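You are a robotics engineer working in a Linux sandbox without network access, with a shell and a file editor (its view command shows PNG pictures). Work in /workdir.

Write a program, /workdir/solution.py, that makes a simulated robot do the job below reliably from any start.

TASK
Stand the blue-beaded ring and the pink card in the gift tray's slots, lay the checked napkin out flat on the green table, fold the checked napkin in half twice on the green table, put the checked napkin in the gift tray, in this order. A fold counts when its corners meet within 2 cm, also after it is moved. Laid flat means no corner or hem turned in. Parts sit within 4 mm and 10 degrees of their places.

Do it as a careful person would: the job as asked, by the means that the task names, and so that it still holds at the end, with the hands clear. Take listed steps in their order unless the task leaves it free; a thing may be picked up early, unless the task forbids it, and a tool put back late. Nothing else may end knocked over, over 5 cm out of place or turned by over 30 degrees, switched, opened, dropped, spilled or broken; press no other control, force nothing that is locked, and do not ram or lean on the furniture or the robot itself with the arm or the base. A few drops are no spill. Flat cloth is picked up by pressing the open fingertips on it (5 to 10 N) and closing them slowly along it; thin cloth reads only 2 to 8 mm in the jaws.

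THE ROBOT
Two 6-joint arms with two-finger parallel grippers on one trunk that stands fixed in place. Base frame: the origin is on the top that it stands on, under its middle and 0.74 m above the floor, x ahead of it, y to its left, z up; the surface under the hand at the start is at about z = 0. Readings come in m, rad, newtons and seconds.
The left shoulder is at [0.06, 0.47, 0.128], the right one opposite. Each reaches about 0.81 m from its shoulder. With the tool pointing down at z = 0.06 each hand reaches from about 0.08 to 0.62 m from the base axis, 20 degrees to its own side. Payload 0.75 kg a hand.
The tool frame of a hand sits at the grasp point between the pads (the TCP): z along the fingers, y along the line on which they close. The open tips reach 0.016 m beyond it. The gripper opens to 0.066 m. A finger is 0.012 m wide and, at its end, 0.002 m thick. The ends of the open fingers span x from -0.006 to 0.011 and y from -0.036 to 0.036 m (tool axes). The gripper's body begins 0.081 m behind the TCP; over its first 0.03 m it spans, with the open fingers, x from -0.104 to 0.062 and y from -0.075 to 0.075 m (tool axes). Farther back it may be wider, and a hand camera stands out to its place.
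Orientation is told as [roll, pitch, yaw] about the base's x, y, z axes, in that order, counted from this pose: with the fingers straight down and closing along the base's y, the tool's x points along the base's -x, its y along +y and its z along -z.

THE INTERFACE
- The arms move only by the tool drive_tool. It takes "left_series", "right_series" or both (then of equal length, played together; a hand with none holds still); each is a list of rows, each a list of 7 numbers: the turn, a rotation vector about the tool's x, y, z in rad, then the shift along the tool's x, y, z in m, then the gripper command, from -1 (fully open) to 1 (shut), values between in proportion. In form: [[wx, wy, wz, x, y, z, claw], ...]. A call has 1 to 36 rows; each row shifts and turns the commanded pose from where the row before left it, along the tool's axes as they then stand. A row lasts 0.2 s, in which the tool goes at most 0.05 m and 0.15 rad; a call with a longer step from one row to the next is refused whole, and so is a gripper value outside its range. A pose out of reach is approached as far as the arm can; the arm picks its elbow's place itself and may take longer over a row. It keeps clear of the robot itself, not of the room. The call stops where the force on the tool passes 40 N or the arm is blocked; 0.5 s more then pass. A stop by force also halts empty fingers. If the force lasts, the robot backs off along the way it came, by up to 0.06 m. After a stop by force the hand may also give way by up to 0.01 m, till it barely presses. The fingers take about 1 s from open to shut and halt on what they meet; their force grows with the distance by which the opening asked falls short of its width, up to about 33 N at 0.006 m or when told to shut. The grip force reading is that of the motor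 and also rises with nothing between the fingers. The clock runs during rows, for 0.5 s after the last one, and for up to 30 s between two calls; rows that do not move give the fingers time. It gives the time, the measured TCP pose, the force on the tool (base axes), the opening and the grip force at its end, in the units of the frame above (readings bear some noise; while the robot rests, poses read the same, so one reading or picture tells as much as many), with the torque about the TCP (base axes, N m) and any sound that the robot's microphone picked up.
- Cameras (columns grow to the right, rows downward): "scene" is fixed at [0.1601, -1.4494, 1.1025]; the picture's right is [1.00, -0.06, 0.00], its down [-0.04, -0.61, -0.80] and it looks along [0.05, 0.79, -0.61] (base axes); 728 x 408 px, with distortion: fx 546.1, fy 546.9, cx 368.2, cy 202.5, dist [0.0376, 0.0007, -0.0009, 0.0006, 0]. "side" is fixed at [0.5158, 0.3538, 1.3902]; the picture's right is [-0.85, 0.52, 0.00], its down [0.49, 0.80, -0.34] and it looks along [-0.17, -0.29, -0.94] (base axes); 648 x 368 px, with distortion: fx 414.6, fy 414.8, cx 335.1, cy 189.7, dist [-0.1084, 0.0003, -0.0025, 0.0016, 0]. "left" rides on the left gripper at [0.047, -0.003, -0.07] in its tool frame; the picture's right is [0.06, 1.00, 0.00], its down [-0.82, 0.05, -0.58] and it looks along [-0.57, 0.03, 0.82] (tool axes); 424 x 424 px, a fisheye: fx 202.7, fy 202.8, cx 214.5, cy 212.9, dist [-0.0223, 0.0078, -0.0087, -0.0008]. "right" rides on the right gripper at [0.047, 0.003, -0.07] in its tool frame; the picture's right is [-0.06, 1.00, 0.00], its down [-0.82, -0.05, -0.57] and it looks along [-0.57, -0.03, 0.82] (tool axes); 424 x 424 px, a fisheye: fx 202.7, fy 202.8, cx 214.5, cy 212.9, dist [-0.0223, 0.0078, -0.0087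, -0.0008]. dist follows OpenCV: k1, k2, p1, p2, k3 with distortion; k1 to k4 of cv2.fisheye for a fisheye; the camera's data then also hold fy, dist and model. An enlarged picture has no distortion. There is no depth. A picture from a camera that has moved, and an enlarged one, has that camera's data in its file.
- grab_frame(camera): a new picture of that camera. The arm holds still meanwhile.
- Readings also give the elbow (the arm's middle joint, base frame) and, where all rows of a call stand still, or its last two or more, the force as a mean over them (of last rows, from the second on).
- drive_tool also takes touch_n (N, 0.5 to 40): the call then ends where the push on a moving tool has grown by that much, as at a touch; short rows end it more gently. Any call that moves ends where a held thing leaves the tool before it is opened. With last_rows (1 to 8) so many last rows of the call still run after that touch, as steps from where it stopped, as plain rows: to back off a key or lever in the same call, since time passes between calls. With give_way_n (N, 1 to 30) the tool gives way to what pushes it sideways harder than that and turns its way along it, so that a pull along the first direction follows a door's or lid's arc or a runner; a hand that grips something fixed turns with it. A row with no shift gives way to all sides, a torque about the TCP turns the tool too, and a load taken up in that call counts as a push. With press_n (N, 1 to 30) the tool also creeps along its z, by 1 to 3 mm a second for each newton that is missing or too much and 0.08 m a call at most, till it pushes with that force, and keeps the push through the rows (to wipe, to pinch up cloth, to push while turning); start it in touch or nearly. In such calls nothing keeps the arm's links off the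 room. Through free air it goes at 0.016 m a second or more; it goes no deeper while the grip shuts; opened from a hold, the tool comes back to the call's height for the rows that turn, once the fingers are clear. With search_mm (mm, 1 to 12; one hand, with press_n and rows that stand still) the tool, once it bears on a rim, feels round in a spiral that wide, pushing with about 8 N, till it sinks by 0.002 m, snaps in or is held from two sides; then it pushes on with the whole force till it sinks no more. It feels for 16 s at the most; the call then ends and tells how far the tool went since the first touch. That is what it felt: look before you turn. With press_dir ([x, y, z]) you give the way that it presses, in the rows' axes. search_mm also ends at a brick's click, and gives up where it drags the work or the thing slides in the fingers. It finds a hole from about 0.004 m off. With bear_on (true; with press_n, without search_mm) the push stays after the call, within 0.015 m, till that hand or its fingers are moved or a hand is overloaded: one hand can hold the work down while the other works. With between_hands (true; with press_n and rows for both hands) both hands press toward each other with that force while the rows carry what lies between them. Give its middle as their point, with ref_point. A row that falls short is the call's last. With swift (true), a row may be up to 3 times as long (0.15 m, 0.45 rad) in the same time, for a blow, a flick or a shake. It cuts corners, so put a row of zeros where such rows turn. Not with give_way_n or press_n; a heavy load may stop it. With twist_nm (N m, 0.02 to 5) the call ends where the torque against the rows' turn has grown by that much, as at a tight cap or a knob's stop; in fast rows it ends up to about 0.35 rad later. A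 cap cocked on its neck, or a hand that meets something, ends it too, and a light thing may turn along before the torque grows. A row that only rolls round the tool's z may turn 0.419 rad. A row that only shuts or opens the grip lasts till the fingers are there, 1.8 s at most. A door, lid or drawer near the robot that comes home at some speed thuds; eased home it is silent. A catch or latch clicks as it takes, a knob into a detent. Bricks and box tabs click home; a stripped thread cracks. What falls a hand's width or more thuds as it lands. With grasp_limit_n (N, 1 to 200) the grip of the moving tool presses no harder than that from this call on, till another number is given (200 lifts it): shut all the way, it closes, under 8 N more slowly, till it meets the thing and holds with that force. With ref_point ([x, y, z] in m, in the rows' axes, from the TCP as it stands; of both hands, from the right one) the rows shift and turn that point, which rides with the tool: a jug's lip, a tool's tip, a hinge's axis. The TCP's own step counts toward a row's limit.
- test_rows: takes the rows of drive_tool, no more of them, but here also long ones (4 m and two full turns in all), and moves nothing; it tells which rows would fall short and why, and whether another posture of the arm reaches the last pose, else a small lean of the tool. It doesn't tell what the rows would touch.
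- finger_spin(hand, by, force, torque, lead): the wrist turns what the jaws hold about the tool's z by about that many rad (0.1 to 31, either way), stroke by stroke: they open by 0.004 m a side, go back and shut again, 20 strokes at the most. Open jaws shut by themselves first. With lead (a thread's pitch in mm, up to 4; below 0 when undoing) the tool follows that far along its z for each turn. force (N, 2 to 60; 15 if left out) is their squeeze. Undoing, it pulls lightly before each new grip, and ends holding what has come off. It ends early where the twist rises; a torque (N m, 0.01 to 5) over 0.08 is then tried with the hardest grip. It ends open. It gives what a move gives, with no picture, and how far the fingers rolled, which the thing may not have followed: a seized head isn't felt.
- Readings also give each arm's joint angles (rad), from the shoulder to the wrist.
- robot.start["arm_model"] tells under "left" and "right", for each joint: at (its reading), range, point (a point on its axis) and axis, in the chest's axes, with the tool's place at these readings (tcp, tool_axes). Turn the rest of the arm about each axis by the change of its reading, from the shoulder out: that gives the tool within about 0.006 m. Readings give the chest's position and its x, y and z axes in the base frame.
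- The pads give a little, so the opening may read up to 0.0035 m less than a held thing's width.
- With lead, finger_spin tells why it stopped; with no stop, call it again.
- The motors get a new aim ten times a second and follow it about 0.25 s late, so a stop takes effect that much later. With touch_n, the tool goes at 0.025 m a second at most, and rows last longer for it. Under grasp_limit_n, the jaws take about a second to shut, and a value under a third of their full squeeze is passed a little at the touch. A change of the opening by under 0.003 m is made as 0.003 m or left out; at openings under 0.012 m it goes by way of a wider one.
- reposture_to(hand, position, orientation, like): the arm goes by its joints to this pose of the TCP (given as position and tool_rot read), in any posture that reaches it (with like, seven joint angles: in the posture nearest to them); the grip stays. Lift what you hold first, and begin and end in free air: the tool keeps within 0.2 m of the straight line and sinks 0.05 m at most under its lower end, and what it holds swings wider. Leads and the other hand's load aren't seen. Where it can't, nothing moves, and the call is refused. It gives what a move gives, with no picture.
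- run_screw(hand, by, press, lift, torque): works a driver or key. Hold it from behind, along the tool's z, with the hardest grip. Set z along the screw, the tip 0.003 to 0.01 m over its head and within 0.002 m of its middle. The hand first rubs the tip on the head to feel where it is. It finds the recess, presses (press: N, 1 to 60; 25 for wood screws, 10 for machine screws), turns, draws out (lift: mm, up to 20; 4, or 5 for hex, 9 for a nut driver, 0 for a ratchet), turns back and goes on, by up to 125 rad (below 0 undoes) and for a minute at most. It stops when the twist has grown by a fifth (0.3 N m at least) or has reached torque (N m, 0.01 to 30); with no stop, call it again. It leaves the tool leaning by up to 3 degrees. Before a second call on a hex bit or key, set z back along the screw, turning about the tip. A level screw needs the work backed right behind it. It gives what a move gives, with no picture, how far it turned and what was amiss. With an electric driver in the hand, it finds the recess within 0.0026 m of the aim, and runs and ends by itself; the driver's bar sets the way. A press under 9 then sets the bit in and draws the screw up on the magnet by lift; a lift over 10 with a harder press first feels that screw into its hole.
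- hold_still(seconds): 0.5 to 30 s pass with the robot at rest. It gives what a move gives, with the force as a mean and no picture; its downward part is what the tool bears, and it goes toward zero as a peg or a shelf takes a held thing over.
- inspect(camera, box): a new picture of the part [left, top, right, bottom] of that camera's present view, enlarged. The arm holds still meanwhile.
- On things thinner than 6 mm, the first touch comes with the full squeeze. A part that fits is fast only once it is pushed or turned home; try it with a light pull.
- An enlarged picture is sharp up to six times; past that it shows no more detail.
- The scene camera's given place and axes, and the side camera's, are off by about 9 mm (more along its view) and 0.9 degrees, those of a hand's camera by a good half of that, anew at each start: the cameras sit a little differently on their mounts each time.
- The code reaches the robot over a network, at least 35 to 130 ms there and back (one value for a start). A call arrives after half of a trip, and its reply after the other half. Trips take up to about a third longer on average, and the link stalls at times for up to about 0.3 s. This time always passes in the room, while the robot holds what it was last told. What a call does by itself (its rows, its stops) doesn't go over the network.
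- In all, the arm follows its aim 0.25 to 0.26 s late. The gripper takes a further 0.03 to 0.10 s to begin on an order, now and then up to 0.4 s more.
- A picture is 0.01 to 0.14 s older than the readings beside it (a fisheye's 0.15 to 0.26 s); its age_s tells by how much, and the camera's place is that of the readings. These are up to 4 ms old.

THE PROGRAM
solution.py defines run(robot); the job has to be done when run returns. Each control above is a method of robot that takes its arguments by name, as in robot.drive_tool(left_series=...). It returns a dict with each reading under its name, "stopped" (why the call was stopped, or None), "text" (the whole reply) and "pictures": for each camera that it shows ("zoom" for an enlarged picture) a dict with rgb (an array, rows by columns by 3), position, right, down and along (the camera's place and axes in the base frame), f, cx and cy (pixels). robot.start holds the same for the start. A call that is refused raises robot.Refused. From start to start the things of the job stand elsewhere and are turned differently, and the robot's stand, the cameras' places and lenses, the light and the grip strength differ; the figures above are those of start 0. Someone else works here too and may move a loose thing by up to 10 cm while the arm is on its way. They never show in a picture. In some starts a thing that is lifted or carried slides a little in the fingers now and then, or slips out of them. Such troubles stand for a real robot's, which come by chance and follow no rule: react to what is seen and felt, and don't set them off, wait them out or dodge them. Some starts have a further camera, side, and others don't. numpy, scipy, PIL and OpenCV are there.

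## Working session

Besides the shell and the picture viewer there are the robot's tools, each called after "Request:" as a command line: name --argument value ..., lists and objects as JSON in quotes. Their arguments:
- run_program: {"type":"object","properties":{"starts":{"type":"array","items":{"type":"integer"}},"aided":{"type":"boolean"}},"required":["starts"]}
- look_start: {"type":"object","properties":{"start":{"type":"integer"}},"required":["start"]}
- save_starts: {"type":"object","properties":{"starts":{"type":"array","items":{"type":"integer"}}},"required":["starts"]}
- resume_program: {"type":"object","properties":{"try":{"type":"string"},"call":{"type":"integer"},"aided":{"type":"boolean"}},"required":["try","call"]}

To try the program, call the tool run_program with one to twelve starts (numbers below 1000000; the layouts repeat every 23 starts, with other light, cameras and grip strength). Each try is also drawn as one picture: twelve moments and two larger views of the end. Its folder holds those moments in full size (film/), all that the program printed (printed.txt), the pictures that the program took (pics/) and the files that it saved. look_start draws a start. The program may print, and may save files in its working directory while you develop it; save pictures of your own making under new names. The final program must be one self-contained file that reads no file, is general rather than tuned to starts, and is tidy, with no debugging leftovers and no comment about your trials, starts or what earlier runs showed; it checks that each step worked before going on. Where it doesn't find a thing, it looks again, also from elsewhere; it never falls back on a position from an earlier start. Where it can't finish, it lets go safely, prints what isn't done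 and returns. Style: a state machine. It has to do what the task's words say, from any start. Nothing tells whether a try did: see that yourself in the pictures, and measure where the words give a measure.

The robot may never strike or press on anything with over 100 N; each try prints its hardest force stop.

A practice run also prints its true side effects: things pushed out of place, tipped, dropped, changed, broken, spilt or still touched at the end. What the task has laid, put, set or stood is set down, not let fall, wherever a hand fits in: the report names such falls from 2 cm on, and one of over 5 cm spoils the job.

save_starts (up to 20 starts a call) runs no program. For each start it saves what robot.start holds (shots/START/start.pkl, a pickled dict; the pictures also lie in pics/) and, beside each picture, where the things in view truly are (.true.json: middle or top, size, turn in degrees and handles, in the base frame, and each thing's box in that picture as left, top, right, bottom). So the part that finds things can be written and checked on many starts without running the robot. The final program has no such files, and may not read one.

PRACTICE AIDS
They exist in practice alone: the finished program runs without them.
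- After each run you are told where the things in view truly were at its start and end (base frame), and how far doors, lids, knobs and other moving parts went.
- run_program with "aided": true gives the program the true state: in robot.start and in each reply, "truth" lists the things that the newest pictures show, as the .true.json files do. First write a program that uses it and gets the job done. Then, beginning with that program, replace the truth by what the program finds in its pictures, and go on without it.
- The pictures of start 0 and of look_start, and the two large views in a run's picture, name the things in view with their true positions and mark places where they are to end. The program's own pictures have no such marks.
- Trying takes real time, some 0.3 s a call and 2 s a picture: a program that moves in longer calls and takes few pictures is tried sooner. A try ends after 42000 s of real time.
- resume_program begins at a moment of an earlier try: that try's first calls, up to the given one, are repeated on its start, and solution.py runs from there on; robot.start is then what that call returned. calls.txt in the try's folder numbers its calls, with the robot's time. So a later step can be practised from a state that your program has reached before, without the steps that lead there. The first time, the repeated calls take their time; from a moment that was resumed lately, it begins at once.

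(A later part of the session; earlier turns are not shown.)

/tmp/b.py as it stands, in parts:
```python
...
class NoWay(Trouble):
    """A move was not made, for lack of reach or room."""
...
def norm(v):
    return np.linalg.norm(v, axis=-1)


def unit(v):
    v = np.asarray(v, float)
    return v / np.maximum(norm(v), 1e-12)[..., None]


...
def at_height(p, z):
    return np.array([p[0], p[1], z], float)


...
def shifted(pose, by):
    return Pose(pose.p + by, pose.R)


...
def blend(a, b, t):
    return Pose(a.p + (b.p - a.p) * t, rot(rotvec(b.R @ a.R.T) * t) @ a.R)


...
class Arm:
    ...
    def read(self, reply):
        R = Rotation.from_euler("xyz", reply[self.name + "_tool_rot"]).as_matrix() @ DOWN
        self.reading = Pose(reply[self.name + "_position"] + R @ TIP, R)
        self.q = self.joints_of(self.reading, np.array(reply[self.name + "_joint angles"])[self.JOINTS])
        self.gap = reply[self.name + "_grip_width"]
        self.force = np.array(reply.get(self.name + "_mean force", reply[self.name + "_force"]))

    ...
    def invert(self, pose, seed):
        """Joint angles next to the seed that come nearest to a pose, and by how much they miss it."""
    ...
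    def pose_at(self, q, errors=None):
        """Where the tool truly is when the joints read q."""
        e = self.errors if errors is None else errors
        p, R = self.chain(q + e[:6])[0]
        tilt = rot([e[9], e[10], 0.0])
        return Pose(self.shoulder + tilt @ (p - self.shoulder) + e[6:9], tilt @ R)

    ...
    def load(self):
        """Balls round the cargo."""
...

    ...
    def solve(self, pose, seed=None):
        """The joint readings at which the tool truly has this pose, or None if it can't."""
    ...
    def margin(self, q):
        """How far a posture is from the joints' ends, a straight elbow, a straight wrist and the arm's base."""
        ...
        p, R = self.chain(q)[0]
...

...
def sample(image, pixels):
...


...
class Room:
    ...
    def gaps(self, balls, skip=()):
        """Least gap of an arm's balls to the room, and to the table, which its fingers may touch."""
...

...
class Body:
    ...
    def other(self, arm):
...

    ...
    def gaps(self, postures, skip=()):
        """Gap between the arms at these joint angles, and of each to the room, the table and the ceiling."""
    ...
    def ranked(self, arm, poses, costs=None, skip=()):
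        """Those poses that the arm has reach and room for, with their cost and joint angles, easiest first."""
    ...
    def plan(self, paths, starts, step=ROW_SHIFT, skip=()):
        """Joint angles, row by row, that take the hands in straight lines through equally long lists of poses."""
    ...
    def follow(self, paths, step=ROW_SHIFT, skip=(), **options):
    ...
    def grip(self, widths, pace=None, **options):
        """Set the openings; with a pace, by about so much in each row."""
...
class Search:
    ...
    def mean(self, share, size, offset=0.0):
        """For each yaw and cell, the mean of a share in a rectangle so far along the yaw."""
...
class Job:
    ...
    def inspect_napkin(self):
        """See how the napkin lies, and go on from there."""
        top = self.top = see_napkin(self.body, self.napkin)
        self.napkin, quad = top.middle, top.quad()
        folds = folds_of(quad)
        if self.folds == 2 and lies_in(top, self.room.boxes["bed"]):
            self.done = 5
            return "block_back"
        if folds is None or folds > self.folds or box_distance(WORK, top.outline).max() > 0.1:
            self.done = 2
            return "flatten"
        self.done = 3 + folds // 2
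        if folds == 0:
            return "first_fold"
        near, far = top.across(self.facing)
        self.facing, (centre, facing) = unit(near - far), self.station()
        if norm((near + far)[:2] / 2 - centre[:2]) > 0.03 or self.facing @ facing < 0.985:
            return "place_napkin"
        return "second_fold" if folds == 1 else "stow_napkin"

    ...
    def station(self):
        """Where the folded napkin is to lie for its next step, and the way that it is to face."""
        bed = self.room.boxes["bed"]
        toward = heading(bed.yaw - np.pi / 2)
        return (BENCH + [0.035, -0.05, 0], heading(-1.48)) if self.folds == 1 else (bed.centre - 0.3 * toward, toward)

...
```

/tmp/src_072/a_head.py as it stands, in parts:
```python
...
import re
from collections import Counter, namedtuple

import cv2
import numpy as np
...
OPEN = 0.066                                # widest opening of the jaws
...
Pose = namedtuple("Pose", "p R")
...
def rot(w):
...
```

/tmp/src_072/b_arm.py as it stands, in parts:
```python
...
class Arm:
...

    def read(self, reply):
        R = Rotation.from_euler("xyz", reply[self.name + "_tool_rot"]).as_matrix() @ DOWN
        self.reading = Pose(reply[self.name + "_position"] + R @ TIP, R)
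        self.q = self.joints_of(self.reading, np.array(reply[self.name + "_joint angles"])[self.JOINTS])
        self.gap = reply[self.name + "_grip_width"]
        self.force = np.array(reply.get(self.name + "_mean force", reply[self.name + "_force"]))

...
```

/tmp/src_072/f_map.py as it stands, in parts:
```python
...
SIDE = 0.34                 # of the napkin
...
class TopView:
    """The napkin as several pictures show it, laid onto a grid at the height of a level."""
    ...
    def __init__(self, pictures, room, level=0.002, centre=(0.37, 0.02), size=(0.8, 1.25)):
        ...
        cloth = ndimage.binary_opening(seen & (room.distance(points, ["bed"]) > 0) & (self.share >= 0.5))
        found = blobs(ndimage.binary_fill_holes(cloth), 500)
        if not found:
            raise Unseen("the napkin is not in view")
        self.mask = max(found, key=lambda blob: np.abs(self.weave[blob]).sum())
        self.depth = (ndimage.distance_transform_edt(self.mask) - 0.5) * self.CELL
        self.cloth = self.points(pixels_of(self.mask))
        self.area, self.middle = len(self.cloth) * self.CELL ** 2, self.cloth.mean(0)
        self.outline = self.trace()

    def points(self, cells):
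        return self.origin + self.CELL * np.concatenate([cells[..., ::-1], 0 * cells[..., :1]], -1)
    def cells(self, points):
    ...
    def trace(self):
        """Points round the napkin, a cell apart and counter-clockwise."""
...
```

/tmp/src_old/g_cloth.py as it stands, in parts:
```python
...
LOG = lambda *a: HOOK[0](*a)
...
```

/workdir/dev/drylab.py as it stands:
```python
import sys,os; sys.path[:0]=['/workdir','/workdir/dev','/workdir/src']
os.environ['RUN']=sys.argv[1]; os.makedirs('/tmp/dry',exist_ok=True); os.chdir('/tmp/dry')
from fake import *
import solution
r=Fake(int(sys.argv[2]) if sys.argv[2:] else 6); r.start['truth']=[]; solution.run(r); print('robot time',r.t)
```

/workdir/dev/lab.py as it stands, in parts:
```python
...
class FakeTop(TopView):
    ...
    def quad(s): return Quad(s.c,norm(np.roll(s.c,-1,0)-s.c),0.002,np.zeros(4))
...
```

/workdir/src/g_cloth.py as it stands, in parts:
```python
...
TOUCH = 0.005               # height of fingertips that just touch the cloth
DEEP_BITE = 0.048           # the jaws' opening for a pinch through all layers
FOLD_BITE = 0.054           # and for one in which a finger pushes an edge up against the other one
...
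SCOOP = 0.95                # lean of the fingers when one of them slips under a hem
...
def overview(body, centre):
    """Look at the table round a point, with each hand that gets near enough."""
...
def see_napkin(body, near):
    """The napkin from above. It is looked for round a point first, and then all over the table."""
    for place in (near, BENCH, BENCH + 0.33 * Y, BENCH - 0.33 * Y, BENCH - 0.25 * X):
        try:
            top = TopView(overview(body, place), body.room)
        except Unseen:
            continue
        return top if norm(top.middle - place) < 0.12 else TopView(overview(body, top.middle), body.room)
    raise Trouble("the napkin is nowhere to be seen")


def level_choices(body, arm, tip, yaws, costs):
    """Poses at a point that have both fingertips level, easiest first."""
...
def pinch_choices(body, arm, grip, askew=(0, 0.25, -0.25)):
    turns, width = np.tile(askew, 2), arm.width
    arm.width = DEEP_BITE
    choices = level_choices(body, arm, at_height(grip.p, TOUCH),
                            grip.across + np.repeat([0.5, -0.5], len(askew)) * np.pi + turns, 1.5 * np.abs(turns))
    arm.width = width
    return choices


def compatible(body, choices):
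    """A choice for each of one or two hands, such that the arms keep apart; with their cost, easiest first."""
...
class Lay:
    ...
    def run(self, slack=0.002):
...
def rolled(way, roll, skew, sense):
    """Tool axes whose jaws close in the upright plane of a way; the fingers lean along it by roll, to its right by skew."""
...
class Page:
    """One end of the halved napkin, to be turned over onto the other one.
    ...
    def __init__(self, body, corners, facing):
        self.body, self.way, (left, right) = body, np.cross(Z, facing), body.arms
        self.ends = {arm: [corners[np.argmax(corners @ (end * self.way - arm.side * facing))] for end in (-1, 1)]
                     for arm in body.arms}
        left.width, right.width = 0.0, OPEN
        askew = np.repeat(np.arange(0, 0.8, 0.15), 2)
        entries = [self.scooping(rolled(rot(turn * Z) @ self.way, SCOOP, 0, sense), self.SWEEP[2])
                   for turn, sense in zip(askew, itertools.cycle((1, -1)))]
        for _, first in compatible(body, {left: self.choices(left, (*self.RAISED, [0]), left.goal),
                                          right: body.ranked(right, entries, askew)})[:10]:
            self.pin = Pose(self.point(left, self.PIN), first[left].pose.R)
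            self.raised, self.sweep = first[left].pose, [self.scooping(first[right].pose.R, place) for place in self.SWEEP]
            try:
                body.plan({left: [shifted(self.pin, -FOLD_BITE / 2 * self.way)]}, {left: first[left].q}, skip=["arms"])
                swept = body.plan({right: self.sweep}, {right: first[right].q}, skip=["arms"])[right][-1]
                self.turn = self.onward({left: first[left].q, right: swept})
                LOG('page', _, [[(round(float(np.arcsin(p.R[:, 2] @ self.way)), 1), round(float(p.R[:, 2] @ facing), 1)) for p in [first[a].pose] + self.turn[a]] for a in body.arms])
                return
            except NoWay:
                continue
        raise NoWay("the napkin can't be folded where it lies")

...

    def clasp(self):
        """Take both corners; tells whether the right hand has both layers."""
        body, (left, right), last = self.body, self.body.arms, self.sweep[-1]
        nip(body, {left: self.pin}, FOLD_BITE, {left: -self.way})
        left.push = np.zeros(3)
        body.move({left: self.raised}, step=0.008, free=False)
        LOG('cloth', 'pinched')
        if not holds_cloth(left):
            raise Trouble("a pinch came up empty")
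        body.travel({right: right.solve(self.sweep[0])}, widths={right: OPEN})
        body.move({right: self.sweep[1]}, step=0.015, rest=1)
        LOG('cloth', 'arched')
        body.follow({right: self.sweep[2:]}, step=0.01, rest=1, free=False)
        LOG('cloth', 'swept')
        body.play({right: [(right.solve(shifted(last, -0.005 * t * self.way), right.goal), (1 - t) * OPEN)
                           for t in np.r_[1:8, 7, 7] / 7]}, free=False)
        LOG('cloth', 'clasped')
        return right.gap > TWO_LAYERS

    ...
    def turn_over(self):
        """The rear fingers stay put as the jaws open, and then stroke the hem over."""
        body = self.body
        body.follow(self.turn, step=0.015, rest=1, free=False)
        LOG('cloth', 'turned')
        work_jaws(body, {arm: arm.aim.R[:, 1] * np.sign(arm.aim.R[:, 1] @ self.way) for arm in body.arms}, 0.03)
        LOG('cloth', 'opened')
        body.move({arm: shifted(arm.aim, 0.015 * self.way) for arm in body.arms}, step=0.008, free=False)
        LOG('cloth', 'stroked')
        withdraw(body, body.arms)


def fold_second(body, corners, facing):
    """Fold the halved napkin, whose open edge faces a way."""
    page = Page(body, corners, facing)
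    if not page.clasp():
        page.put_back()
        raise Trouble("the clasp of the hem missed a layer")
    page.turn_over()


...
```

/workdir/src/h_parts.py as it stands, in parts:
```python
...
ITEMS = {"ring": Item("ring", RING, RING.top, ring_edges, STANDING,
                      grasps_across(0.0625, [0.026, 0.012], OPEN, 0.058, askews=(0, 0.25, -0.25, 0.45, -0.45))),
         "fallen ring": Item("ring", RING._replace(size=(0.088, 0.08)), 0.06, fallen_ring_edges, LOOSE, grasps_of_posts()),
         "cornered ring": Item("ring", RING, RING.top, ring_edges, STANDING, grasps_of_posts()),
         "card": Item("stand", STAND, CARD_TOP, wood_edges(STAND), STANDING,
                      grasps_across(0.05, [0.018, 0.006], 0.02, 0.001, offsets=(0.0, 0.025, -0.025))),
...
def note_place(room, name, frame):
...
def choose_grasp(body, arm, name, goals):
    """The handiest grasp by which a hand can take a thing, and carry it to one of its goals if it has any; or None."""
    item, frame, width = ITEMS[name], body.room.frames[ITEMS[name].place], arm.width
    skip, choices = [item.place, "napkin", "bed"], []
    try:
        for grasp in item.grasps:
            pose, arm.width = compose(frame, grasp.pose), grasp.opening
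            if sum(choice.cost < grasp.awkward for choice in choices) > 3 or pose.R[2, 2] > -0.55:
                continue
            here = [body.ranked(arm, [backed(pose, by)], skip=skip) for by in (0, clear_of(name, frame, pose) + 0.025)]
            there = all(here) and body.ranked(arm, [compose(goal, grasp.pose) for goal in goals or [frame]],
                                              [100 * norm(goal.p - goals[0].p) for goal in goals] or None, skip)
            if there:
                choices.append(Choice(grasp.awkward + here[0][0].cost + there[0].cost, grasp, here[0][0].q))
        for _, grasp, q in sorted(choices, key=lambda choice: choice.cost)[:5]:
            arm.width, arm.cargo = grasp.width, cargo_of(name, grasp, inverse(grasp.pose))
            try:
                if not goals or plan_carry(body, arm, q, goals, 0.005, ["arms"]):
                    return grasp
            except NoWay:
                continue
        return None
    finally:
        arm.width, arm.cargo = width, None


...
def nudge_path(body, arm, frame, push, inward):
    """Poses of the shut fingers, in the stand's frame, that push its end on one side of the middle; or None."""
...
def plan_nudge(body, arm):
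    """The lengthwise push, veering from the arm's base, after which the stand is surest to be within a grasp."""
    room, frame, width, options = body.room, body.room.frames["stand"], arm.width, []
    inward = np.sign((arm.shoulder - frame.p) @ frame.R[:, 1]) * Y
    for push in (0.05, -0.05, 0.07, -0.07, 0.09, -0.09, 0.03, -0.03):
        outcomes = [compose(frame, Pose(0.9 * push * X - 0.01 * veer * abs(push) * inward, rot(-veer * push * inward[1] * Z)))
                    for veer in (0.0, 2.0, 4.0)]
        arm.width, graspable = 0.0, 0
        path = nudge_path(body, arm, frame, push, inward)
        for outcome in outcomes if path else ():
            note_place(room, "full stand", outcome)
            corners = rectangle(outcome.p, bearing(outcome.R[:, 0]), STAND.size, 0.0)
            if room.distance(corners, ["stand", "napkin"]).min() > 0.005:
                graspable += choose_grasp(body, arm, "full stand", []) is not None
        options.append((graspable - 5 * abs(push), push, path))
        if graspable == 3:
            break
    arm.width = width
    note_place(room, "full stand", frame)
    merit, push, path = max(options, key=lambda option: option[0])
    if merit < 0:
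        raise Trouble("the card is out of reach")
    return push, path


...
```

```bash
cd /workdir && cat runs/082_start61/out.txt; ls runs/082_start61/v; cat dev/crop.py
```

```text
296 t480 == second_fold
  page 1.4939211664674987 [[(0.0, 0.4), (0.0, 0.4), (-0.0, 0.6), (-0.0, 0.6), (-0.0, 0.6), (-0.0, 0.6), (-0.0, 0.6)], [(0.9, 0.0), (0.5, -0.1), (0.0, -0.6), (0.0, -0.6), (0.0, -0.6), (0.0, -0.6), (-0.1, -0.6)]]
 303 cloth pinched [257  -5  56] 0.0000 | [ 544 -114    6] [ 205 -149    1] [ 203 -147    1] [ 546 -111    3]
second_fold: a pinch came up empty
   at clasp:507<fold_second:543<second_fold:219
305 t495 == inspect_napkin
 308 NAP area 0.0606 dev 5 sides [174 348 174 348] folds 1 | open 0.51 top 13 pairs 3 5 [ 205 -149    1] [ 203 -147    1] [ 544 -114    6] [ 546 -111    3] cuts [10  6  6  4]
308 t498 == second_fold
  page 1.5468884866984052 [[(0.0, 0.4), (-0.0, 0.6), (-0.0, 0.6), (-0.0, 0.6), (-0.0, 0.6), (-0.0, 0.6), (-0.0, 0.6)], [(0.9, 0.0), (0.5, -0.0), (0.0, -0.6), (0.0, -0.6), (0.0, -0.6), (0.0, -0.6), (-0.1, -0.7)]]
 316 cloth pinched [255  -1  56] 0.0023 | [ 541 -110    5] [ 200 -134   11] [ 200 -141    1] [ 543 -108    3]
 320 cloth arched [257  -3  62] 0.0023 [217 -66  33] 0.0660 | [ 541 -110    5] [ 201 -134   14] [ 200 -140    2] [ 543 -108    3]
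 322 cloth swept [257  -3  63] 0.0023 [ 242 -112   34] 0.0660 | [ 541 -110    5] [ 202 -136   18] [ 202 -145   15] [ 543 -108    3]
 324 cloth clasped [258  -4  64] 0.0023 [ 238 -114   34] 0.0021 | [ 541 -110    5] [ 216 -139   50] [ 216 -144   45] [ 543 -108    3]
second_fold: no way through [[0.26, 0.0, 0.06], [0.25, -0.11, 0.04]]
   at plan:138<follow:146<turn_over:531<fold_second:546<second_fold:219
326 t534 == inspect_napkin
 329 NAP area 0.0558 dev 31 sides [179 358 203 250] folds None | open 0.51 top 10 pairs 1 3 [ 205 -154    1] [ 204 -153    1] [ 541 -110    5] [ 543 -108    3] cuts [11  4 13  5]
Not done: lay the napkin out flat; fold the napkin twice; put the napkin in the tray.
END 545 calls 330 ring [ 454 -270   51] y90 t0 card [ 454 -390   43] y90 t0 stand [256 443  13] y-50 t0 block [123 290  15] y-74 t0 open 0.51 top 10 pairs 1 3 [ 205 -154    1] [ 204 -153    1] [ 541 -110    5] [ 543 -108    3]
303_pinched_scene.png
308_top.pkl
308_top.png
316_pinched_scene.png
320_arched_scene.png
322_swept_scene.png
324_clasped_scene.png
329_top.pkl
329_top.png
import cv2,numpy as np,sys,glob
rows=[]
for r in sys.argv[2:]:
    ims=[]
    for t in sys.argv[1].split(','):
        f=sorted(glob.glob(f'/workdir/runs/{r}*/v/*_{t}*.png')); i=cv2.imread(f[-1]) if f else np.zeros((400,700,3),np.uint8)
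        i=cv2.getRectSubPix(i,(330,260),(i.shape[1]/2+10,i.shape[0]/2+10)); i=cv2.resize(i,None,fx=1.15,fy=1.15,interpolation=cv2.INTER_CUBIC)
        cv2.putText(i,r+' '+t,(3,14),0,0.5,(0,255,255),1); ims.append(i)
    rows.append(np.hstack(ims))
cv2.imwrite('/workdir/pics/m.png',np.vstack(rows))
```

```bash
cd /workdir && python mont.py 3 400 runs/082_start61/v/303*.png runs/082_start61/v/308_top.png runs/082_start61/v/316*.png runs/082_start61/v/320*.png runs/082_start61/v/324*.png runs/082_start61/v/329_top.png; cat dev/fake.py
```

```text
"""a kinematic stand-in for the robot: checks that plans run"""
import sys,pickle,json,glob
sys.path[:0]=['/workdir/src','/workdir/dev']
from e_body import *
class Fake:
    class Refused(Exception): pass
    def __init__(s,k):
        s.start=pickle.load(open(f'/workdir/shots/{k}/start.pkl','rb')); s.t=0
        T={}
        for f in glob.glob(f'/workdir/shots/{k}/**/*.true.json',recursive=True):
            j=json.load(open(f)); j=j if isinstance(j,list) else j.get('things',j)
            for t in j: T[t['name']+('_top' if 'top' in t else '')]=t
        s.start['truth']=list(T.values())
        s.arms={n:Arm(s.start,n) for n in('left','right')}; s.q={n:a.q for n,a in s.arms.items()}; s.cmd={n:a.reading for n,a in s.arms.items()}; s.w={n:OPEN for n in s.arms}
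        s.body=None
    def reply(s,**k):
        r=dict(stopped=None,text='',t=s.t,pictures={},**k)
        for n,a in s.arms.items():
            q=s.q[n]
            if s.body: q=getattr(s.body,n).goal
            p,R=a.chain(q)[0]
            r[n+'_position']=list(p-R@TIP); r[n+'_tool_rot']=list(Rotation.from_matrix(R@DOWN).as_euler('xyz')); r[n+'_joint angles']=list(np.insert(q,2,0)); r[n+'_grip_width']=max(s.w[n],0.003); r[n+'_force']=[0,0,0]
        return r
    def drive_tool(s,**k):
        for n,a in s.arms.items():
            for r in k.get(n+'_series',[]):
                r=np.array(r); assert norm(r[:3])<=0.15 and norm(r[3:6])<=0.05 and abs(r[6])<=1,r
                s.w[n]=(1-r[6])/2*OPEN
        s.t+=0.6+0.2*max(len(v) for n,v in k.items() if n.endswith('series'))
        return s.reply()
    def reposture_to(s,**k): return s.reply()
    def hold_still(s,seconds): s.t+=seconds; return s.reply()
    def grab_frame(s,camera):
        r=s.reply(); r['pictures'][camera]=s.start['pictures'][camera]; return r
    def inspect(s,camera,box):
        r=s.reply(); r['pictures']['zoom']=s.start['pictures'][camera]; return r
```

View /workdir/pics/m.png

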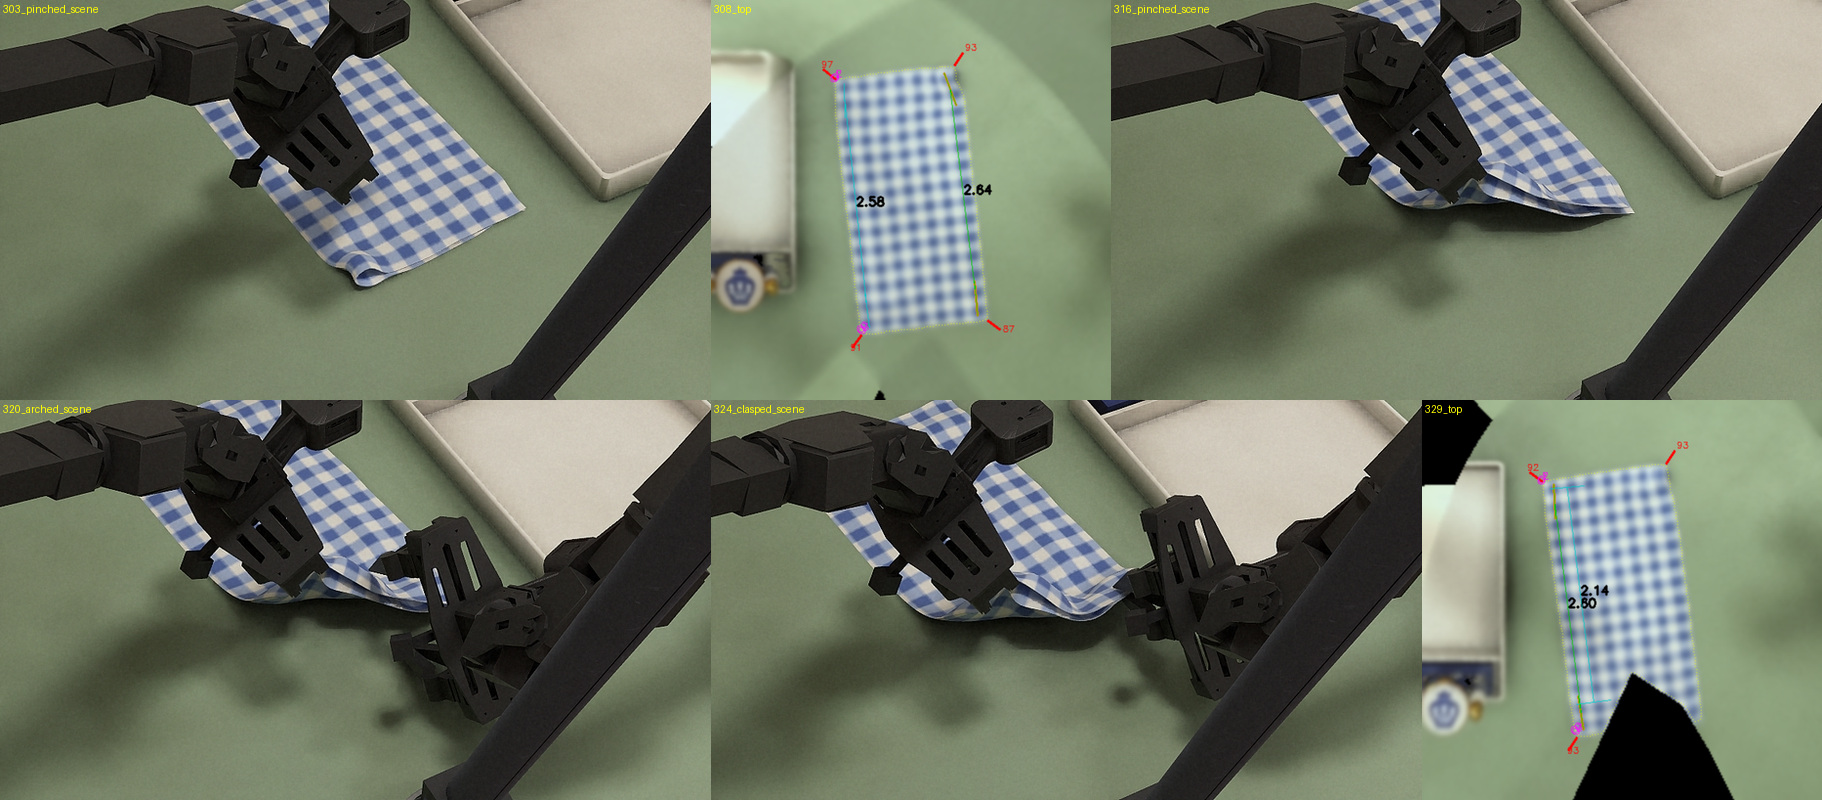

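```bash
cd /workdir && cat > /tmp/t3.py <<'E'
import sys,os; sys.path[:0]=['/workdir','/workdir/dev','/workdir/src']
from lab import *
n,start,T,job,st=pickle.load(open('runs/082_start61/c308.pkl','rb')); b=job.body; L,R=b.arms
p=Page(b,job.top.quad().corners,job.facing)
ql=L.solve(p.raised); qr=R.solve(shifted(p.sweep[-1],-0.005*p.way)); R.width=0
print(b.gaps({L:ql,R:qr}),L.margin(ql),R.margin(qr),qr)
prev={L:ql,R:qr}; a={L:p.raised,R:shifted(p.sweep[-1],-0.005*p.way)}
for k in range(6):
  for t in np.linspace(0,1,5)[1:]:
    row={}
    for arm in b.arms:
        pose=blend(a[arm],p.turn[arm][k],t); q,m=arm.invert(pose,prev[arm]+arm.errors[:6]); q2=arm.solve(pose,prev[arm]); row[arm]=q-arm.errors[:6] if q2 is None else q2
    print(k,t,(b.gaps(row)[:,:3]*1e3).round().tolist(),[round(x.margin(row[x]),2) for x in b.arms],row[R].round(2)); prev=row
  a={arm:p.turn[arm][k] for arm in b.arms}
E
python /tmp/t3.py
```

```text
[[ 0.0648  0.0763  0.1003 -0.0081]
 [ 0.0648  0.0481  0.0267 -0.0487]] 0.48709194484116086 0.7147206186217605 [ 1.5649  0.3245  2.1708 -1.2668  1.0217 -2.2896]
0 0.25 [[67.0, 77.0, 100.0], [67.0, 39.0, 53.0]] [np.float64(0.44), np.float64(-0.04)] [ 1.48  0.18  2.29 -1.38  0.81 -3.05]
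0 0.5 [[68.0, 77.0, 99.0], [68.0, 59.0, 63.0]] [np.float64(0.39), np.float64(-1.11)] [ 1.37  0.09  2.27 -1.19  0.62 -4.11]
0 0.75 [[12.0, 78.0, 98.0], [12.0, 66.0, 90.0]] [np.float64(0.35), np.float64(-2.35)] [ 1.29  0.08  2.14 -0.76  0.67 -5.35]
0 1.0 [[32.0, 78.0, 98.0], [32.0, 80.0, 119.0]] [np.float64(0.31), np.float64(-3.26)] [ 1.28  0.16  1.97 -0.61  0.9  -6.27]
1 0.25 [[21.0, 78.0, 105.0], [21.0, 81.0, 131.0]] [np.float64(0.35), np.float64(-3.53)] [ 1.15  0.09  1.99 -0.37  0.77 -6.53]
1 0.5 [[21.0, 79.0, 113.0], [21.0, 81.0, 135.0]] [np.float64(0.38), np.float64(-3.87)] [ 1.01  0.06  1.99 -0.03  0.71 -6.88]
1 0.75 [[34.0, 79.0, 120.0], [34.0, 81.0, 136.0]] [np.float64(0.41), np.float64(-4.24)] [ 0.87  0.06  1.97  0.33  0.74 -7.24]
1 1.0 [[53.0, 79.0, 127.0], [53.0, 81.0, 134.0]] [np.float64(0.44), np.float64(-4.52)] [ 0.74  0.1   1.93  0.63  0.85 -7.53]
2 0.25 [[53.0, 78.0, 134.0], [53.0, 80.0, 141.0]] [np.float64(0.48), np.float64(-4.52)] [ 0.72  0.13  1.86  0.62  0.9  -7.52]
2 0.5 [[53.0, 78.0, 140.0], [53.0, 80.0, 149.0]] [np.float64(0.52), np.float64(-4.51)] [ 0.69  0.17  1.79  0.61  0.94 -7.52]
2 0.75 [[53.0, 77.0, 146.0], [53.0, 79.0, 156.0]] [np.float64(0.57), np.float64(-4.5)] [ 0.67  0.2   1.71  0.59  0.99 -7.51]
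2 1.0 [[53.0, 77.0, 152.0], [53.0, 79.0, 159.0]] [np.float64(0.61), np.float64(-4.49)] [ 0.65  0.24  1.63  0.58  1.03 -7.5 ]
3 0.25 [[53.0, 76.0, 146.0], [53.0, 77.0, 157.0]] [np.float64(0.62), np.float64(-4.51)] [ 0.63  0.3   1.57  0.59  1.05 -7.52]
3 0.5 [[53.0, 75.0, 139.0], [53.0, 70.0, 150.0]] [np.float64(0.63), np.float64(-4.53)] [ 0.61  0.36  1.51  0.59  1.06 -7.53]
3 0.75 [[53.0, 74.0, 133.0], [53.0, 65.0, 143.0]] [np.float64(0.65), np.float64(-4.54)] [ 0.59  0.42  1.44  0.59  1.08 -7.54]
3 1.0 [[53.0, 72.0, 127.0], [53.0, 60.0, 136.0]] [np.float64(0.66), np.float64(-4.54)] [ 0.57  0.48  1.36  0.58  1.11 -7.55]
4 0.25 [[53.0, 71.0, 115.0], [53.0, 50.0, 123.0]] [np.float64(0.66), np.float64(-4.56)] [ 0.56  0.53  1.32  0.59  1.1  -7.56]
4 0.5 [[53.0, 69.0, 103.0], [53.0, 42.0, 110.0]] [np.float64(0.63), np.float64(-4.57)] [ 0.55  0.58  1.27  0.59  1.1  -7.58]
4 0.75 [[53.0, 67.0, 91.0], [53.0, 36.0, 97.0]] [np.float64(0.59), np.float64(-4.58)] [ 0.54  0.64  1.22  0.59  1.11 -7.59]
4 1.0 [[53.0, 66.0, 78.0], [53.0, 36.0, 84.0]] [np.float64(0.54), np.float64(-4.59)] [ 0.53  0.69  1.16  0.6   1.11 -7.59]
5 0.25 [[60.0, 64.0, 69.0], [60.0, 36.0, 70.0]] [np.float64(0.52), np.float64(-4.6)] [ 0.51  0.75  1.12  0.65  1.15 -7.61]
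5 0.5 [[66.0, 63.0, 59.0], [66.0, 39.0, 55.0]] [np.float64(0.5), np.float64(-4.61)] [ 0.49  0.81  1.07  0.7   1.19 -7.61]
5 0.75 [[73.0, 62.0, 49.0], [73.0, 38.0, 41.0]] [np.float64(0.47), np.float64(-4.61)] [ 0.47  0.87  1.01  0.74  1.23 -7.61]
5 1.0 [[80.0, 61.0, 39.0], [80.0, 31.0, 26.0]] [np.float64(0.44), np.float64(-4.6)] [ 0.45  0.93  0.94  0.79  1.28 -7.61]
```

```bash
cd /workdir && python - <<'E'
p='src/g_cloth.py'; s=open(p).read()
old=s[s.index("        for _, first in compatible(body, {left: self.choices(left, (*self.RAISED"):s.index("    def clasp(self):")]
new='''        for _, first in compatible(body, {left: self.choices(left, (*self.RAISED, [0]), left.goal, (1, -1)),
                                          right: body.ranked(right, entries, askew)})[:10]:
            self.pin = Pose(self.point(left, self.PIN), first[left].pose.R)
            self.raised, self.sweep = first[left].pose, [self.scooping(first[right].pose.R, place) for place in self.SWEEP]
            try:
                right.width = OPEN
                body.plan({left: [shifted(self.pin, -FOLD_BITE / 2 * self.way)]}, {left: first[left].q}, skip=["arms"])
                swept = body.plan({right: self.sweep}, {right: first[right].q}, skip=["arms"])[right][-1]
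                right.width = 0.0
                self.turn = self.onward({left: first[left].q, right: swept})
                LOG('page', [[(round(float(np.arcsin(p.R[:, 2] @ self.way)), 1), round(float(p.R[:, 2] @ facing), 1)) for p in map(a.pose_at, self.turn[a][::5])] for a in body.arms])
                return
            except NoWay:
                continue
        raise NoWay("the napkin can't be folded where it lies")

    def point(self, arm, place):
        (corner, goal), (along, inset, z) = self.ends[arm], place
        way, inward = unit(goal - corner), unit(self.ends[self.body.other(arm)][0] - corner)
        return at_height((corner if along < SIDE / 2 else goal - SIDE * way) + along * way + inset * inward, z)

    def scooping(self, R, place):
        """The right hand's pose that has its lower fingertip at a place."""
        return Pose(self.point(self.body.right, place) + OPEN / 2 * R[:, 1] * np.sign(R[2, 1]), R)

    def choices(self, arm, stop, before, senses):
        """Poses of a hand at a stop, the easiest ones from the joint angles before."""
        *place, rolls = stop
        ways = list(itertools.product(range(len(rolls)), np.arange(0, 0.8, 0.15), senses))
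        poses = [Pose(self.point(arm, place), rolled(self.way, rolls[k], arm.side * skew, sense)) for k, skew, sense in ways]
        choices = [choice._replace(cost=choice.cost + 0.3 * norm(choice.q - before))
                   for choice in self.body.ranked(arm, poses, [0.3 * way[0] for way in ways])]
        return sorted(choices, key=lambda choice: choice.cost)[:10]

    def onward(self, postures):
        """Joint angles for the turn, from these on; at its end there is room for a stroke ahead."""
        body, rows = self.body, {arm: [] for arm in postures}
        senses = {arm: [-np.sign(arm.pose_at(q).R[:, 1] @ self.way)] for arm, q in postures.items()}
        for stops in self.TURN:
            for _, choices in compatible(body, {arm: self.choices(arm, stop, postures[arm], senses[arm])
                                                for arm, stop in zip(body.arms, stops)})[:20]:
                try:
                    plans = body.plan({arm: [choice.pose] for arm, choice in choices.items()}, postures, 0.015)
                    if stops is self.TURN[-1]:
                        body.plan({arm: [shifted(choice.pose, 0.03 * self.way)] for arm, choice in choices.items()},
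                                  {arm: plan[-1] for arm, plan in plans.items()})
                    break
                except NoWay:
                    continue
            else:
                raise NoWay("the hands can't turn the napkin over")
            postures = {arm: plan[-1] for arm, plan in plans.items()}
            rows = {arm: rows[arm] + plan for arm, plan in plans.items()}
        return rows

'''
s=s.replace(old,new)
s=s.replace("        body.follow(self.turn, step=0.015, rest=1, free=False)\n","        body.run(self.turn, rest=1, free=False)\n")
s=s.replace("        left.width, right.width = 0.0, OPEN\n        askew","        left.width, right.width = 0.0, OPEN\n        askew")
s=s.replace('''        return top if norm(top.middle - place) < 0.12 else TopView(overview(body, top.middle), body.room)
''','''        if norm(top.middle - place) < 0.12 and top.hidden < 0.02:
            return top
        return TopView(overview(body, top.middle), body.room)
''')
open(p,'w').write(s)
p='src/f_map.py'; s=open(p).read()
s=s.replace('''        self.outline = self.trace()
''','''        self.outline = self.trace()
        self.hidden = np.mean(sample(self.bare, self.cells(self.outline)) < 0.5)      # of the outline
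''')
open(p,'w').write(s)
E
python - <<'E'
import sys; sys.path[:0]=['/workdir/src']
from g_cloth import *
for s in(1,-1): print(s,rolled(X,0,0,s)[:,1], rolled(X,.95,0,s)[:,1])
E
cat /tmp/t2.py
```

```text
1 [-1.000000e+00  6.123234e-17  0.000000e+00] [-5.81683089e-01  6.12323400e-17 -8.13415505e-01]
-1 [1.000000e+00 6.123234e-17 0.000000e+00] [5.81683089e-01 6.12323400e-17 8.13415505e-01]
import sys,time; sys.path[:0]=['/workdir','/workdir/dev','/workdir/src']
from job import *
from multiprocessing import Pool
b,pics,C=load_view('/workdir/runs/077_start61/v/285_top.pkl')
def f(arg):
    th,cx,cy=arg; res=[]; HOOK[0]=lambda tag,*a: res.append(a)
    way=heading(np.radians(th)); t=time.time()
    try: Page(b,rectangle([cx,cy],np.radians(th),(0.345,0.172),0),np.cross(way,Z))
    except NoWay: return ' -- '
    return '%4.1f'%res[0][1][1][-1][0]
xs=(0.32,0.335,0.35,0.365,0.38,0.395); ys=(-0.09,-0.075,-0.06,-0.045,-0.03,-0.015)
with Pool(2) as p:
    for th in(-4,3,10,17):
        R=np.array(p.map(f,[(th,x,y) for x in xs for y in ys])).reshape(6,6); print('th',th,ys)
        for x,r in zip(xs,R): print(x,*r)
```

```bash
cd /workdir && python - <<'E'
p='src/a_head.py'; s=open(p).read()
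s=s.replace("from collections import Counter, namedtuple\n","from collections import Counter, namedtuple\nfrom contextlib import contextmanager\n")
open(p,'w').write(s)
p='src/b_arm.py'; s=open(p).read()
s=s.replace('''    def read(self, reply):
''','''    @contextmanager
    def supposing(self, width):
        """Lets a plan try out other openings and cargo."""
        kept, self.width = (self.width, self.cargo), width
        try:
            yield
        finally:
            self.width, self.cargo = kept

    def read(self, reply):
''')
open(p,'w').write(s)
p='src/g_cloth.py'; s=open(p).read()
s=s.replace('''    turns, width = np.tile(askew, 2), arm.width
    arm.width = DEEP_BITE
    choices = level_choices(body, arm, at_height(grip.p, TOUCH),
                            grip.across + np.repeat([0.5, -0.5], len(askew)) * np.pi + turns, 1.5 * np.abs(turns))
    arm.width = width
    return choices
''','''    turns = np.tile(askew, 2)
    with arm.supposing(DEEP_BITE):
        return level_choices(body, arm, at_height(grip.p, TOUCH),
                             grip.across + np.repeat([0.5, -0.5], len(askew)) * np.pi + turns, 1.5 * np.abs(turns))
''')
old=s[s.index("        left.width, right.width = 0.0, OPEN\n"):s.index("    def point(self, arm, place):")]
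new='''        with left.supposing(0.0), right.supposing(OPEN):
            self.pin, self.raised, self.sweep, self.turn = self.plan()

    def plan(self):
        """The left hand's poses at its pinch and raised, the right hand's in its sweep, and the joint angles of the turn."""
        body, (left, right) = self.body, self.body.arms
        askew = np.repeat(np.arange(0, 0.8, 0.15), 2)
        entries = [self.scooping(rolled(rot(turn * Z) @ self.way, SCOOP, 0, sense), self.SWEEP[2])
                   for turn, sense in zip(askew, itertools.cycle((1, -1)))]
        for _, first in compatible(body, {left: self.choices(left, (*self.RAISED, [0]), left.goal, (1, -1)),
                                          right: body.ranked(right, entries, askew)})[:10]:
            pin = Pose(self.point(left, self.PIN), first[left].pose.R)
            sweep = [self.scooping(first[right].pose.R, place) for place in self.SWEEP]
            try:
                body.plan({left: [shifted(pin, -FOLD_BITE / 2 * self.way)]}, {left: first[left].q}, skip=["arms"])
                swept = body.plan({right: sweep}, {right: first[right].q}, skip=["arms"])[right][-1]
                with right.supposing(0.0):
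                    return pin, first[left].pose, sweep, self.onward({left: first[left].q, right: swept})
            except NoWay:
                continue
        raise NoWay("the napkin can't be folded where it lies")

'''
s=s.replace(old,new)
s=s.replace('''    page = Page(body, corners, facing)
''','''    page = Page(body, corners, facing)
    LOG('page', [[(round(float(np.arcsin(p.R[:, 2] @ page.way)), 1), round(float(p.R[:, 2] @ facing), 1)) for p in map(a.pose_at, page.turn[a][::5])] for a in body.arms])
''')
open(p,'w').write(s)
p='src/h_parts.py'; s=open(p).read()
s=s.replace('''    item, frame, width = ITEMS[name], body.room.frames[ITEMS[name].place], arm.width
    skip, choices = [item.place, "napkin", "bed"], []
    try:
''','''    item, frame = ITEMS[name], body.room.frames[ITEMS[name].place]
    skip, choices = [item.place, "napkin", "bed"], []
    with arm.supposing(OPEN):
''').replace('''                continue
        return None
    finally:
        arm.width, arm.cargo = width, None
''','''                continue
    return None
''')
s=s.replace('''    room, frame, width, options = body.room, body.room.frames["stand"], arm.width, []
''','''    room, frame, options = body.room, body.room.frames["stand"], []
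''').replace('''        arm.width, graspable = 0.0, 0
        path = nudge_path(body, arm, frame, push, inward)
''','''        with arm.supposing(0.0):
            path, graspable = nudge_path(body, arm, frame, push, inward), 0
''').replace('''    arm.width = width
    note_place(room, "full stand", frame)
''','''    note_place(room, "full stand", frame)
''')
open(p,'w').write(s)
E
sed -i "s/    try: Page(b,\(.*\))$/    try: p=Page(b,\1)/; s/    return '%4.1f'%res.*/    return '%4.1f'%np.arcsin(b.right.pose_at(p.turn[b.right][-1]).R[:,2]@way)/" /tmp/t2.py; time python /tmp/t2.py
```

```text
th -4 (-0.09, -0.075, -0.06, -0.045, -0.03, -0.015)
0.32  --   --   --   --   --   -- 
0.335  --   --   --   --   --   -- 
0.35 -0.2 -0.2 -0.2 -0.2 -0.2 -0.2
0.365 -0.2 -0.2 -0.2 -0.2 -0.2 -0.2
0.38 -0.2 -0.2 -0.2 -0.2  --   -- 
0.395 -0.2 -0.2 -0.2 -0.2  --   -- 
th 3 (-0.09, -0.075, -0.06, -0.045, -0.03, -0.015)
0.32  --   --   --   --   --   -- 
0.335  --   --   --   --   --   -- 
0.35 -0.2 -0.2 -0.2 -0.2 -0.2 -0.2
0.365 -0.2 -0.2 -0.2 -0.2 -0.2 -0.1
0.38 -0.2 -0.2 -0.2 -0.1 -0.1 -0.1
0.395 -0.2 -0.1 -0.1 -0.1 -0.1 -0.1
th 10 (-0.09, -0.075, -0.06, -0.045, -0.03, -0.015)
0.32  --   --   --   --   --   -- 
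0.335 -0.2 -0.2  --   --   --   -- 
0.35 -0.2 -0.2 -0.2 -0.1 -0.1 -0.1
0.365 -0.2 -0.1 -0.1 -0.1 -0.1  0.0
0.38 -0.1 -0.1 -0.1  0.0  0.0  0.1
0.395 -0.1  0.0  0.0  0.1  0.1  0.1
th 17 (-0.09, -0.075, -0.06, -0.045, -0.03, -0.015)
0.32 -0.2  --   --   --   --   -- 
0.335 -0.2 -0.1 -0.1 -0.1  --   -- 
0.35  --  -0.1 -0.1  0.0  0.0  0.1
0.365  --   0.0  0.0  0.1  0.1  -- 
0.38  --   0.1  0.1  --   --   -- 
0.395  --   --   --   --   --   -- 
real	2m0.852s
user	3m51.355s
sys	0m0.126s
```

```bash
cd /workdir && python - <<'E'
p='src/i_job.py'; s=open(p).read()
s=s.replace('''        if norm((near + far)[:2] / 2 - centre[:2]) > 0.03 or self.facing @ facing < 0.985:
''','''        if norm((near + far)[:2] / 2 - centre[:2]) > 0.022 * folds or np.arccos(self.facing @ facing) > 0.125 * folds:
''').replace("BENCH + [0.035, -0.05, 0]","BENCH + [0.037, -0.055, 0]")
s=s.replace("np.arccos(self.facing @ facing) > 0.125 * folds","norm(self.facing - facing) > 0.125 * folds")
open(p,'w').write(s)
E
python dev/drylab.py 83 15 2>&1 | tail -30; python dev/build.py /tmp/b.py
```

```text
state second_fold
page [[(0.0, 0.4), (-0.0, 0.5), (0.0, 0.6), (0.0, 0.6), (0.0, 0.6), (0.0, 0.6)], [(0.8, -0.0), (0.3, -0.3), (-0.0, -0.6), (0.0, -0.6), (0.0, -0.6), (0.0, -0.6)]]
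state inspect_napkin
state place_napkin
state inspect_napkin
state place_napkin
state inspect_napkin
state stow_napkin
state inspect_napkin
state block_back
All done.
END 76 calls 333 ring [ 454 -270   51] y90 t0 card [ 454 -390   43] y90 t0 stand [256 443  13] y-50 t0 block [123 290  15] y-74 t0 open 0.51 top 10 pairs 4 6 [ 216 -157    1] [ 213 -152    1] [ 550 -118    5] [ 550 -115    3]
robot time 76.6
unused: []
2802 lines
```

Request:
resume_program --try "078_start61" --call 296 --aided true

```text
start 61: the program ran to its end; ended at 527 s after 27 calls; force stops 0; side effects: none; picture: runs/083_start61/film.png
truly, at the start (base frame, m): blue-beaded ring middle [0.087, 0.217, 0.038], turned 177.0 degrees; pink card middle [0.257, 0.444, 0.038], turned -51.0 degrees; checked napkin middle [0.426, 0.271, 0.022], its own corners [[0.341, 0.341, 0.001], [0.37, 0.213, 0.001], [0.39, 0.226, 0.025], [0.544, 0.361, 0.001]], 21% lying open; green table top [0.33, 0.005, 0.0], turned -90.0 degrees; gift tray top [0.305, -0.33, 0.005], turned -90.0 degrees; card stand middle [0.258, 0.444, 0.013], turned -51.0 degrees; ring block middle [0.123, 0.29, 0.015], turned -74.0 degrees; gift tray middle [0.33, -0.33, 0.016], turned -90.0 degrees
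truly, at the end (base frame, m): blue-beaded ring middle [0.454, -0.27, 0.051], turned 90.0 degrees; pink card middle [0.454, -0.39, 0.043], turned 90.0 degrees; checked napkin middle [0.368, -0.05, 0.002], its own corners [[0.543, -0.115, 0.005], [0.202, -0.142, 0.001], [0.201, -0.142, 0.001], [0.545, -0.112, 0.003]], 49% lying open; green table top [0.33, 0.005, 0.0], turned -90.0 degrees; gift tray top [0.306, -0.33, 0.005], turned -90.0 degrees; card stand middle [0.256, 0.443, 0.013], turned -50.0 degrees; gift tray middle [0.331, -0.33, 0.016], turned -90.0 degrees; ring block middle [0.123, 0.29, 0.015], turned -74.0 degrees; fretwork pane middle [0.142, -0.7, 0.053], turned 0.0 degrees; fretwork pane middle [0.142, -0.75, 0.053], turned 0.0 degrees
```

```bash
cd /workdir && cat runs/083_start61/out.txt; python mont.py 4 400 runs/083_start61/v/*.png; grep -A12 "variant" runs/080_start61/out.txt runs/081_start61/out.txt | cut -c1-220
```

```text
296 t480 == second_fold
  page [[(0.0, 0.4), (-0.0, 0.5), (0.0, 0.6), (0.0, 0.6), (0.0, 0.6), (0.0, 0.6)], [(0.8, -0.0), (0.3, -0.3), (-0.0, -0.6), (0.0, -0.6), (0.0, -0.6), (0.0, -0.6)]]
 304 cloth pinched [257  -5  57] 0.0016 | [ 543 -115    5] [ 201 -137    4] [ 199 -137    1] [ 545 -112    3]
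 307 cloth arched [259  -6  60] 0.0016 [223 -70  35] 0.0660 | [ 543 -115    5] [ 200 -133    2] [ 199 -135    1] [ 545 -112    3]
 309 cloth swept [259  -6  61] 0.0016 [ 252 -115   33] 0.0660 | [ 543 -115    5] [ 208 -148   17] [ 202 -147    2] [ 545 -112    3]
 311 cloth clasped [259  -7  62] 0.0016 [ 246 -117   34] 0.0017 | [ 543 -115    5] [ 221 -148   45] [ 202 -144    1] [ 545 -112    3]
second_fold: the clasp of the hem missed a layer
   at fold_second:552<second_fold:219
319 t520 == inspect_napkin
 322 NAP area 0.0590 dev 10 sides [168 350 178 335] folds None | open 0.49 top 25 pairs 1 4 [ 202 -142    1] [ 201 -142    1] [ 543 -115    5] [ 545 -112    3] cuts [11  8  6  5]
Not done: lay the napkin out flat; fold the napkin twice; put the napkin in the tray.
END 526 calls 323 ring [ 454 -270   51] y90 t0 card [ 454 -390   43] y90 t0 stand [256 443  13] y-50 t0 block [123 290  15] y-74 t0 open 0.49 top 25 pairs 1 4 [ 202 -142    1] [ 201 -142    1] [ 543 -115    5] [ 545 -112    3]
runs/080_start61/out.txt:variant {'more': 0.012, 'up': 0.06, 'inw': 0.018, 'deep': 0.022}
runs/080_start61/out.txt-296 t480 == second_fold
runs/080_start61/out.txt-  page 1.16 [[(0.0, 0.4), (0.0, 0.4), (-0.0, 0.6), (-0.0, 0.6), (-0.0, 0.6), (-0.0, 0.6)], [(0.9, 0.0), (0.5, -0.1), (0.0, -0.6), (0.0, -0.6), (0.0, -0.6), (-0.1, -0.7)]]
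runs/080_start61/out.txt- 302 pinch [[0.6, 0.7, 0.1]] [0.0025] [0.0025]
runs/080_start61/out.txt- 303 cloth pinched [228  12  20] 0.0025 | [ 545 -114    6] [ 204 -146    2] [ 204 -145    1] [ 547 -111    3]
runs/080_start61/out.txt- 307 cloth arched [262  -4  59] 0.0025 [223 -71  34] 0.0660 | [ 545 -114    6] [ 206 -142   10] [ 204 -140    1] [ 547 -111    3]
runs/080_start61/out.txt- 309 cloth entered [262  -4  59] 0.0025 [256 -66  35] 0.0660 | [ 545 -114    6] [ 206 -142   10] [ 204 -140    1] [ 547 -111    3]
runs/080_start61/out.txt- 311 cloth swept [263  -4  59] 0.0025 [ 252 -116   32] 0.0660 | [ 545 -114    6] [ 208 -145   19] [ 208 -147   17] [ 547 -111    3]
runs/080_start61/out.txt- 313 cloth clasped [263  -4  59] 0.0025 [ 247 -116   34] 0.0020 | [ 545 -114    6] [ 223 -145   49] [ 220 -145   45] [ 547 -111    3]
runs/080_start61/out.txt- 315 cloth apex [370  25 119] 0.0025 [ 383 -107  130] 0.0020 | [ 546 -114    6] [ 386 -134  154] [ 384 -131  151] [ 547 -111    3]
runs/080_start61/out.txt- 317 cloth turned [499  39  11] 0.0029 [521 -88  16] 0.0020 | [559 -97  11] [ 525 -116   37] [ 523 -115   33] [562 -94   3]
runs/080_start61/out.txt- 319 cloth opened [513  42   8] 0.0303 [536 -88  10] 0.0302 | [ 566 -107    3] [ 552 -105   37] [ 549 -108   34] [ 566 -105    1]
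runs/080_start61/out.txt- 321 cloth stroked [534  46   9] 0.0304 [556 -86  11] 0.0302 | [ 565 -109    6] [ 571 -112    7] [ 562 -114    9] [ 566 -107    2]
--
runs/081_start61/out.txt:variant {'more': 0.012, 'up': 0.06, 'inw': 0.012, 'fw': 0.018, 'deep': 0.022, 'pin': 0.03, 'side': 0.028, 'diag': 0.75, 'entry': 0.075}
runs/081_start61/out.txt-296 t480 == second_fold
runs/081_start61/out.txt-  page 1.21 [[(-0.4, 0.4), (-0.3, 0.6), (-0.2, 0.7), (0.0, 0.7), (0.0, 0.7), (-0.0, 0.6)], [(0.9, 0.0), (0.5, -0.1), (-0.0, -0.3), (-0.0, -0.4), (-0.0, -0.4), (-0.1, -0.7)]]
runs/081_start61/out.txt- 302 pinch [[-0.3, -0.6, 3.0]] [0.0017] [0.0016]
runs/081_start61/out.txt- 303 cloth pinched [223  -5  20] 0.0016 | [ 545 -116    5] [ 209 -153    2] [ 208 -152    1] [ 547 -113    3]
runs/081_start61/out.txt- 307 cloth arched [244 -17  61] 0.0016 [224 -80  34] 0.0660 | [ 545 -116    5] [ 206 -150    2] [ 206 -149    1] [ 547 -113    3]
runs/081_start61/out.txt- 309 cloth entered [244 -17  61] 0.0016 [256 -76  34] 0.0660 | [ 545 -116    5] [ 218 -140    4] [ 207 -149    1] [ 547 -113    3]
runs/081_start61/out.txt- 311 cloth swept [244 -16  61] 0.0016 [ 252 -114   34] 0.0659 | [ 545 -115    6] [ 242 -165    4] [ 209 -158    1] [ 547 -112    3]
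runs/081_start61/out.txt- 313 cloth clasped [244 -16  62] 0.0016 [ 246 -117   34] 0.0000 | [ 545 -115    6] [ 216 -158    1] [ 208 -156    1] [ 547 -112    3]
runs/081_start61/out.txt- 315 cloth apex [372  11 117] 0.0016 [ 384 -108  132] 0.0000 | [ 545 -116    6] [320 -94  12] [316 -96   3] [ 546 -113    3]
runs/081_start61/out.txt- 317 cloth turned [508  25  10] 0.0016 [521 -90  13] 0.0000 | [ 545 -121    6] [ 493 -136    3] [ 497 -133    5] [ 548 -118    3]
runs/081_start61/out.txt- 319 cloth opened [522  27   9] 0.0303 [536 -89  11] 0.0302 | [ 547 -121    6] [ 493 -135    4] [ 498 -132    6] [ 549 -119    2]
runs/081_start61/out.txt- 321 cloth stroked [542  30  10] 0.0304 [556 -85  11] 0.0302 | [ 547 -124    6] [ 494 -134    4] [ 498 -131    8] [ 550 -122    3]
```

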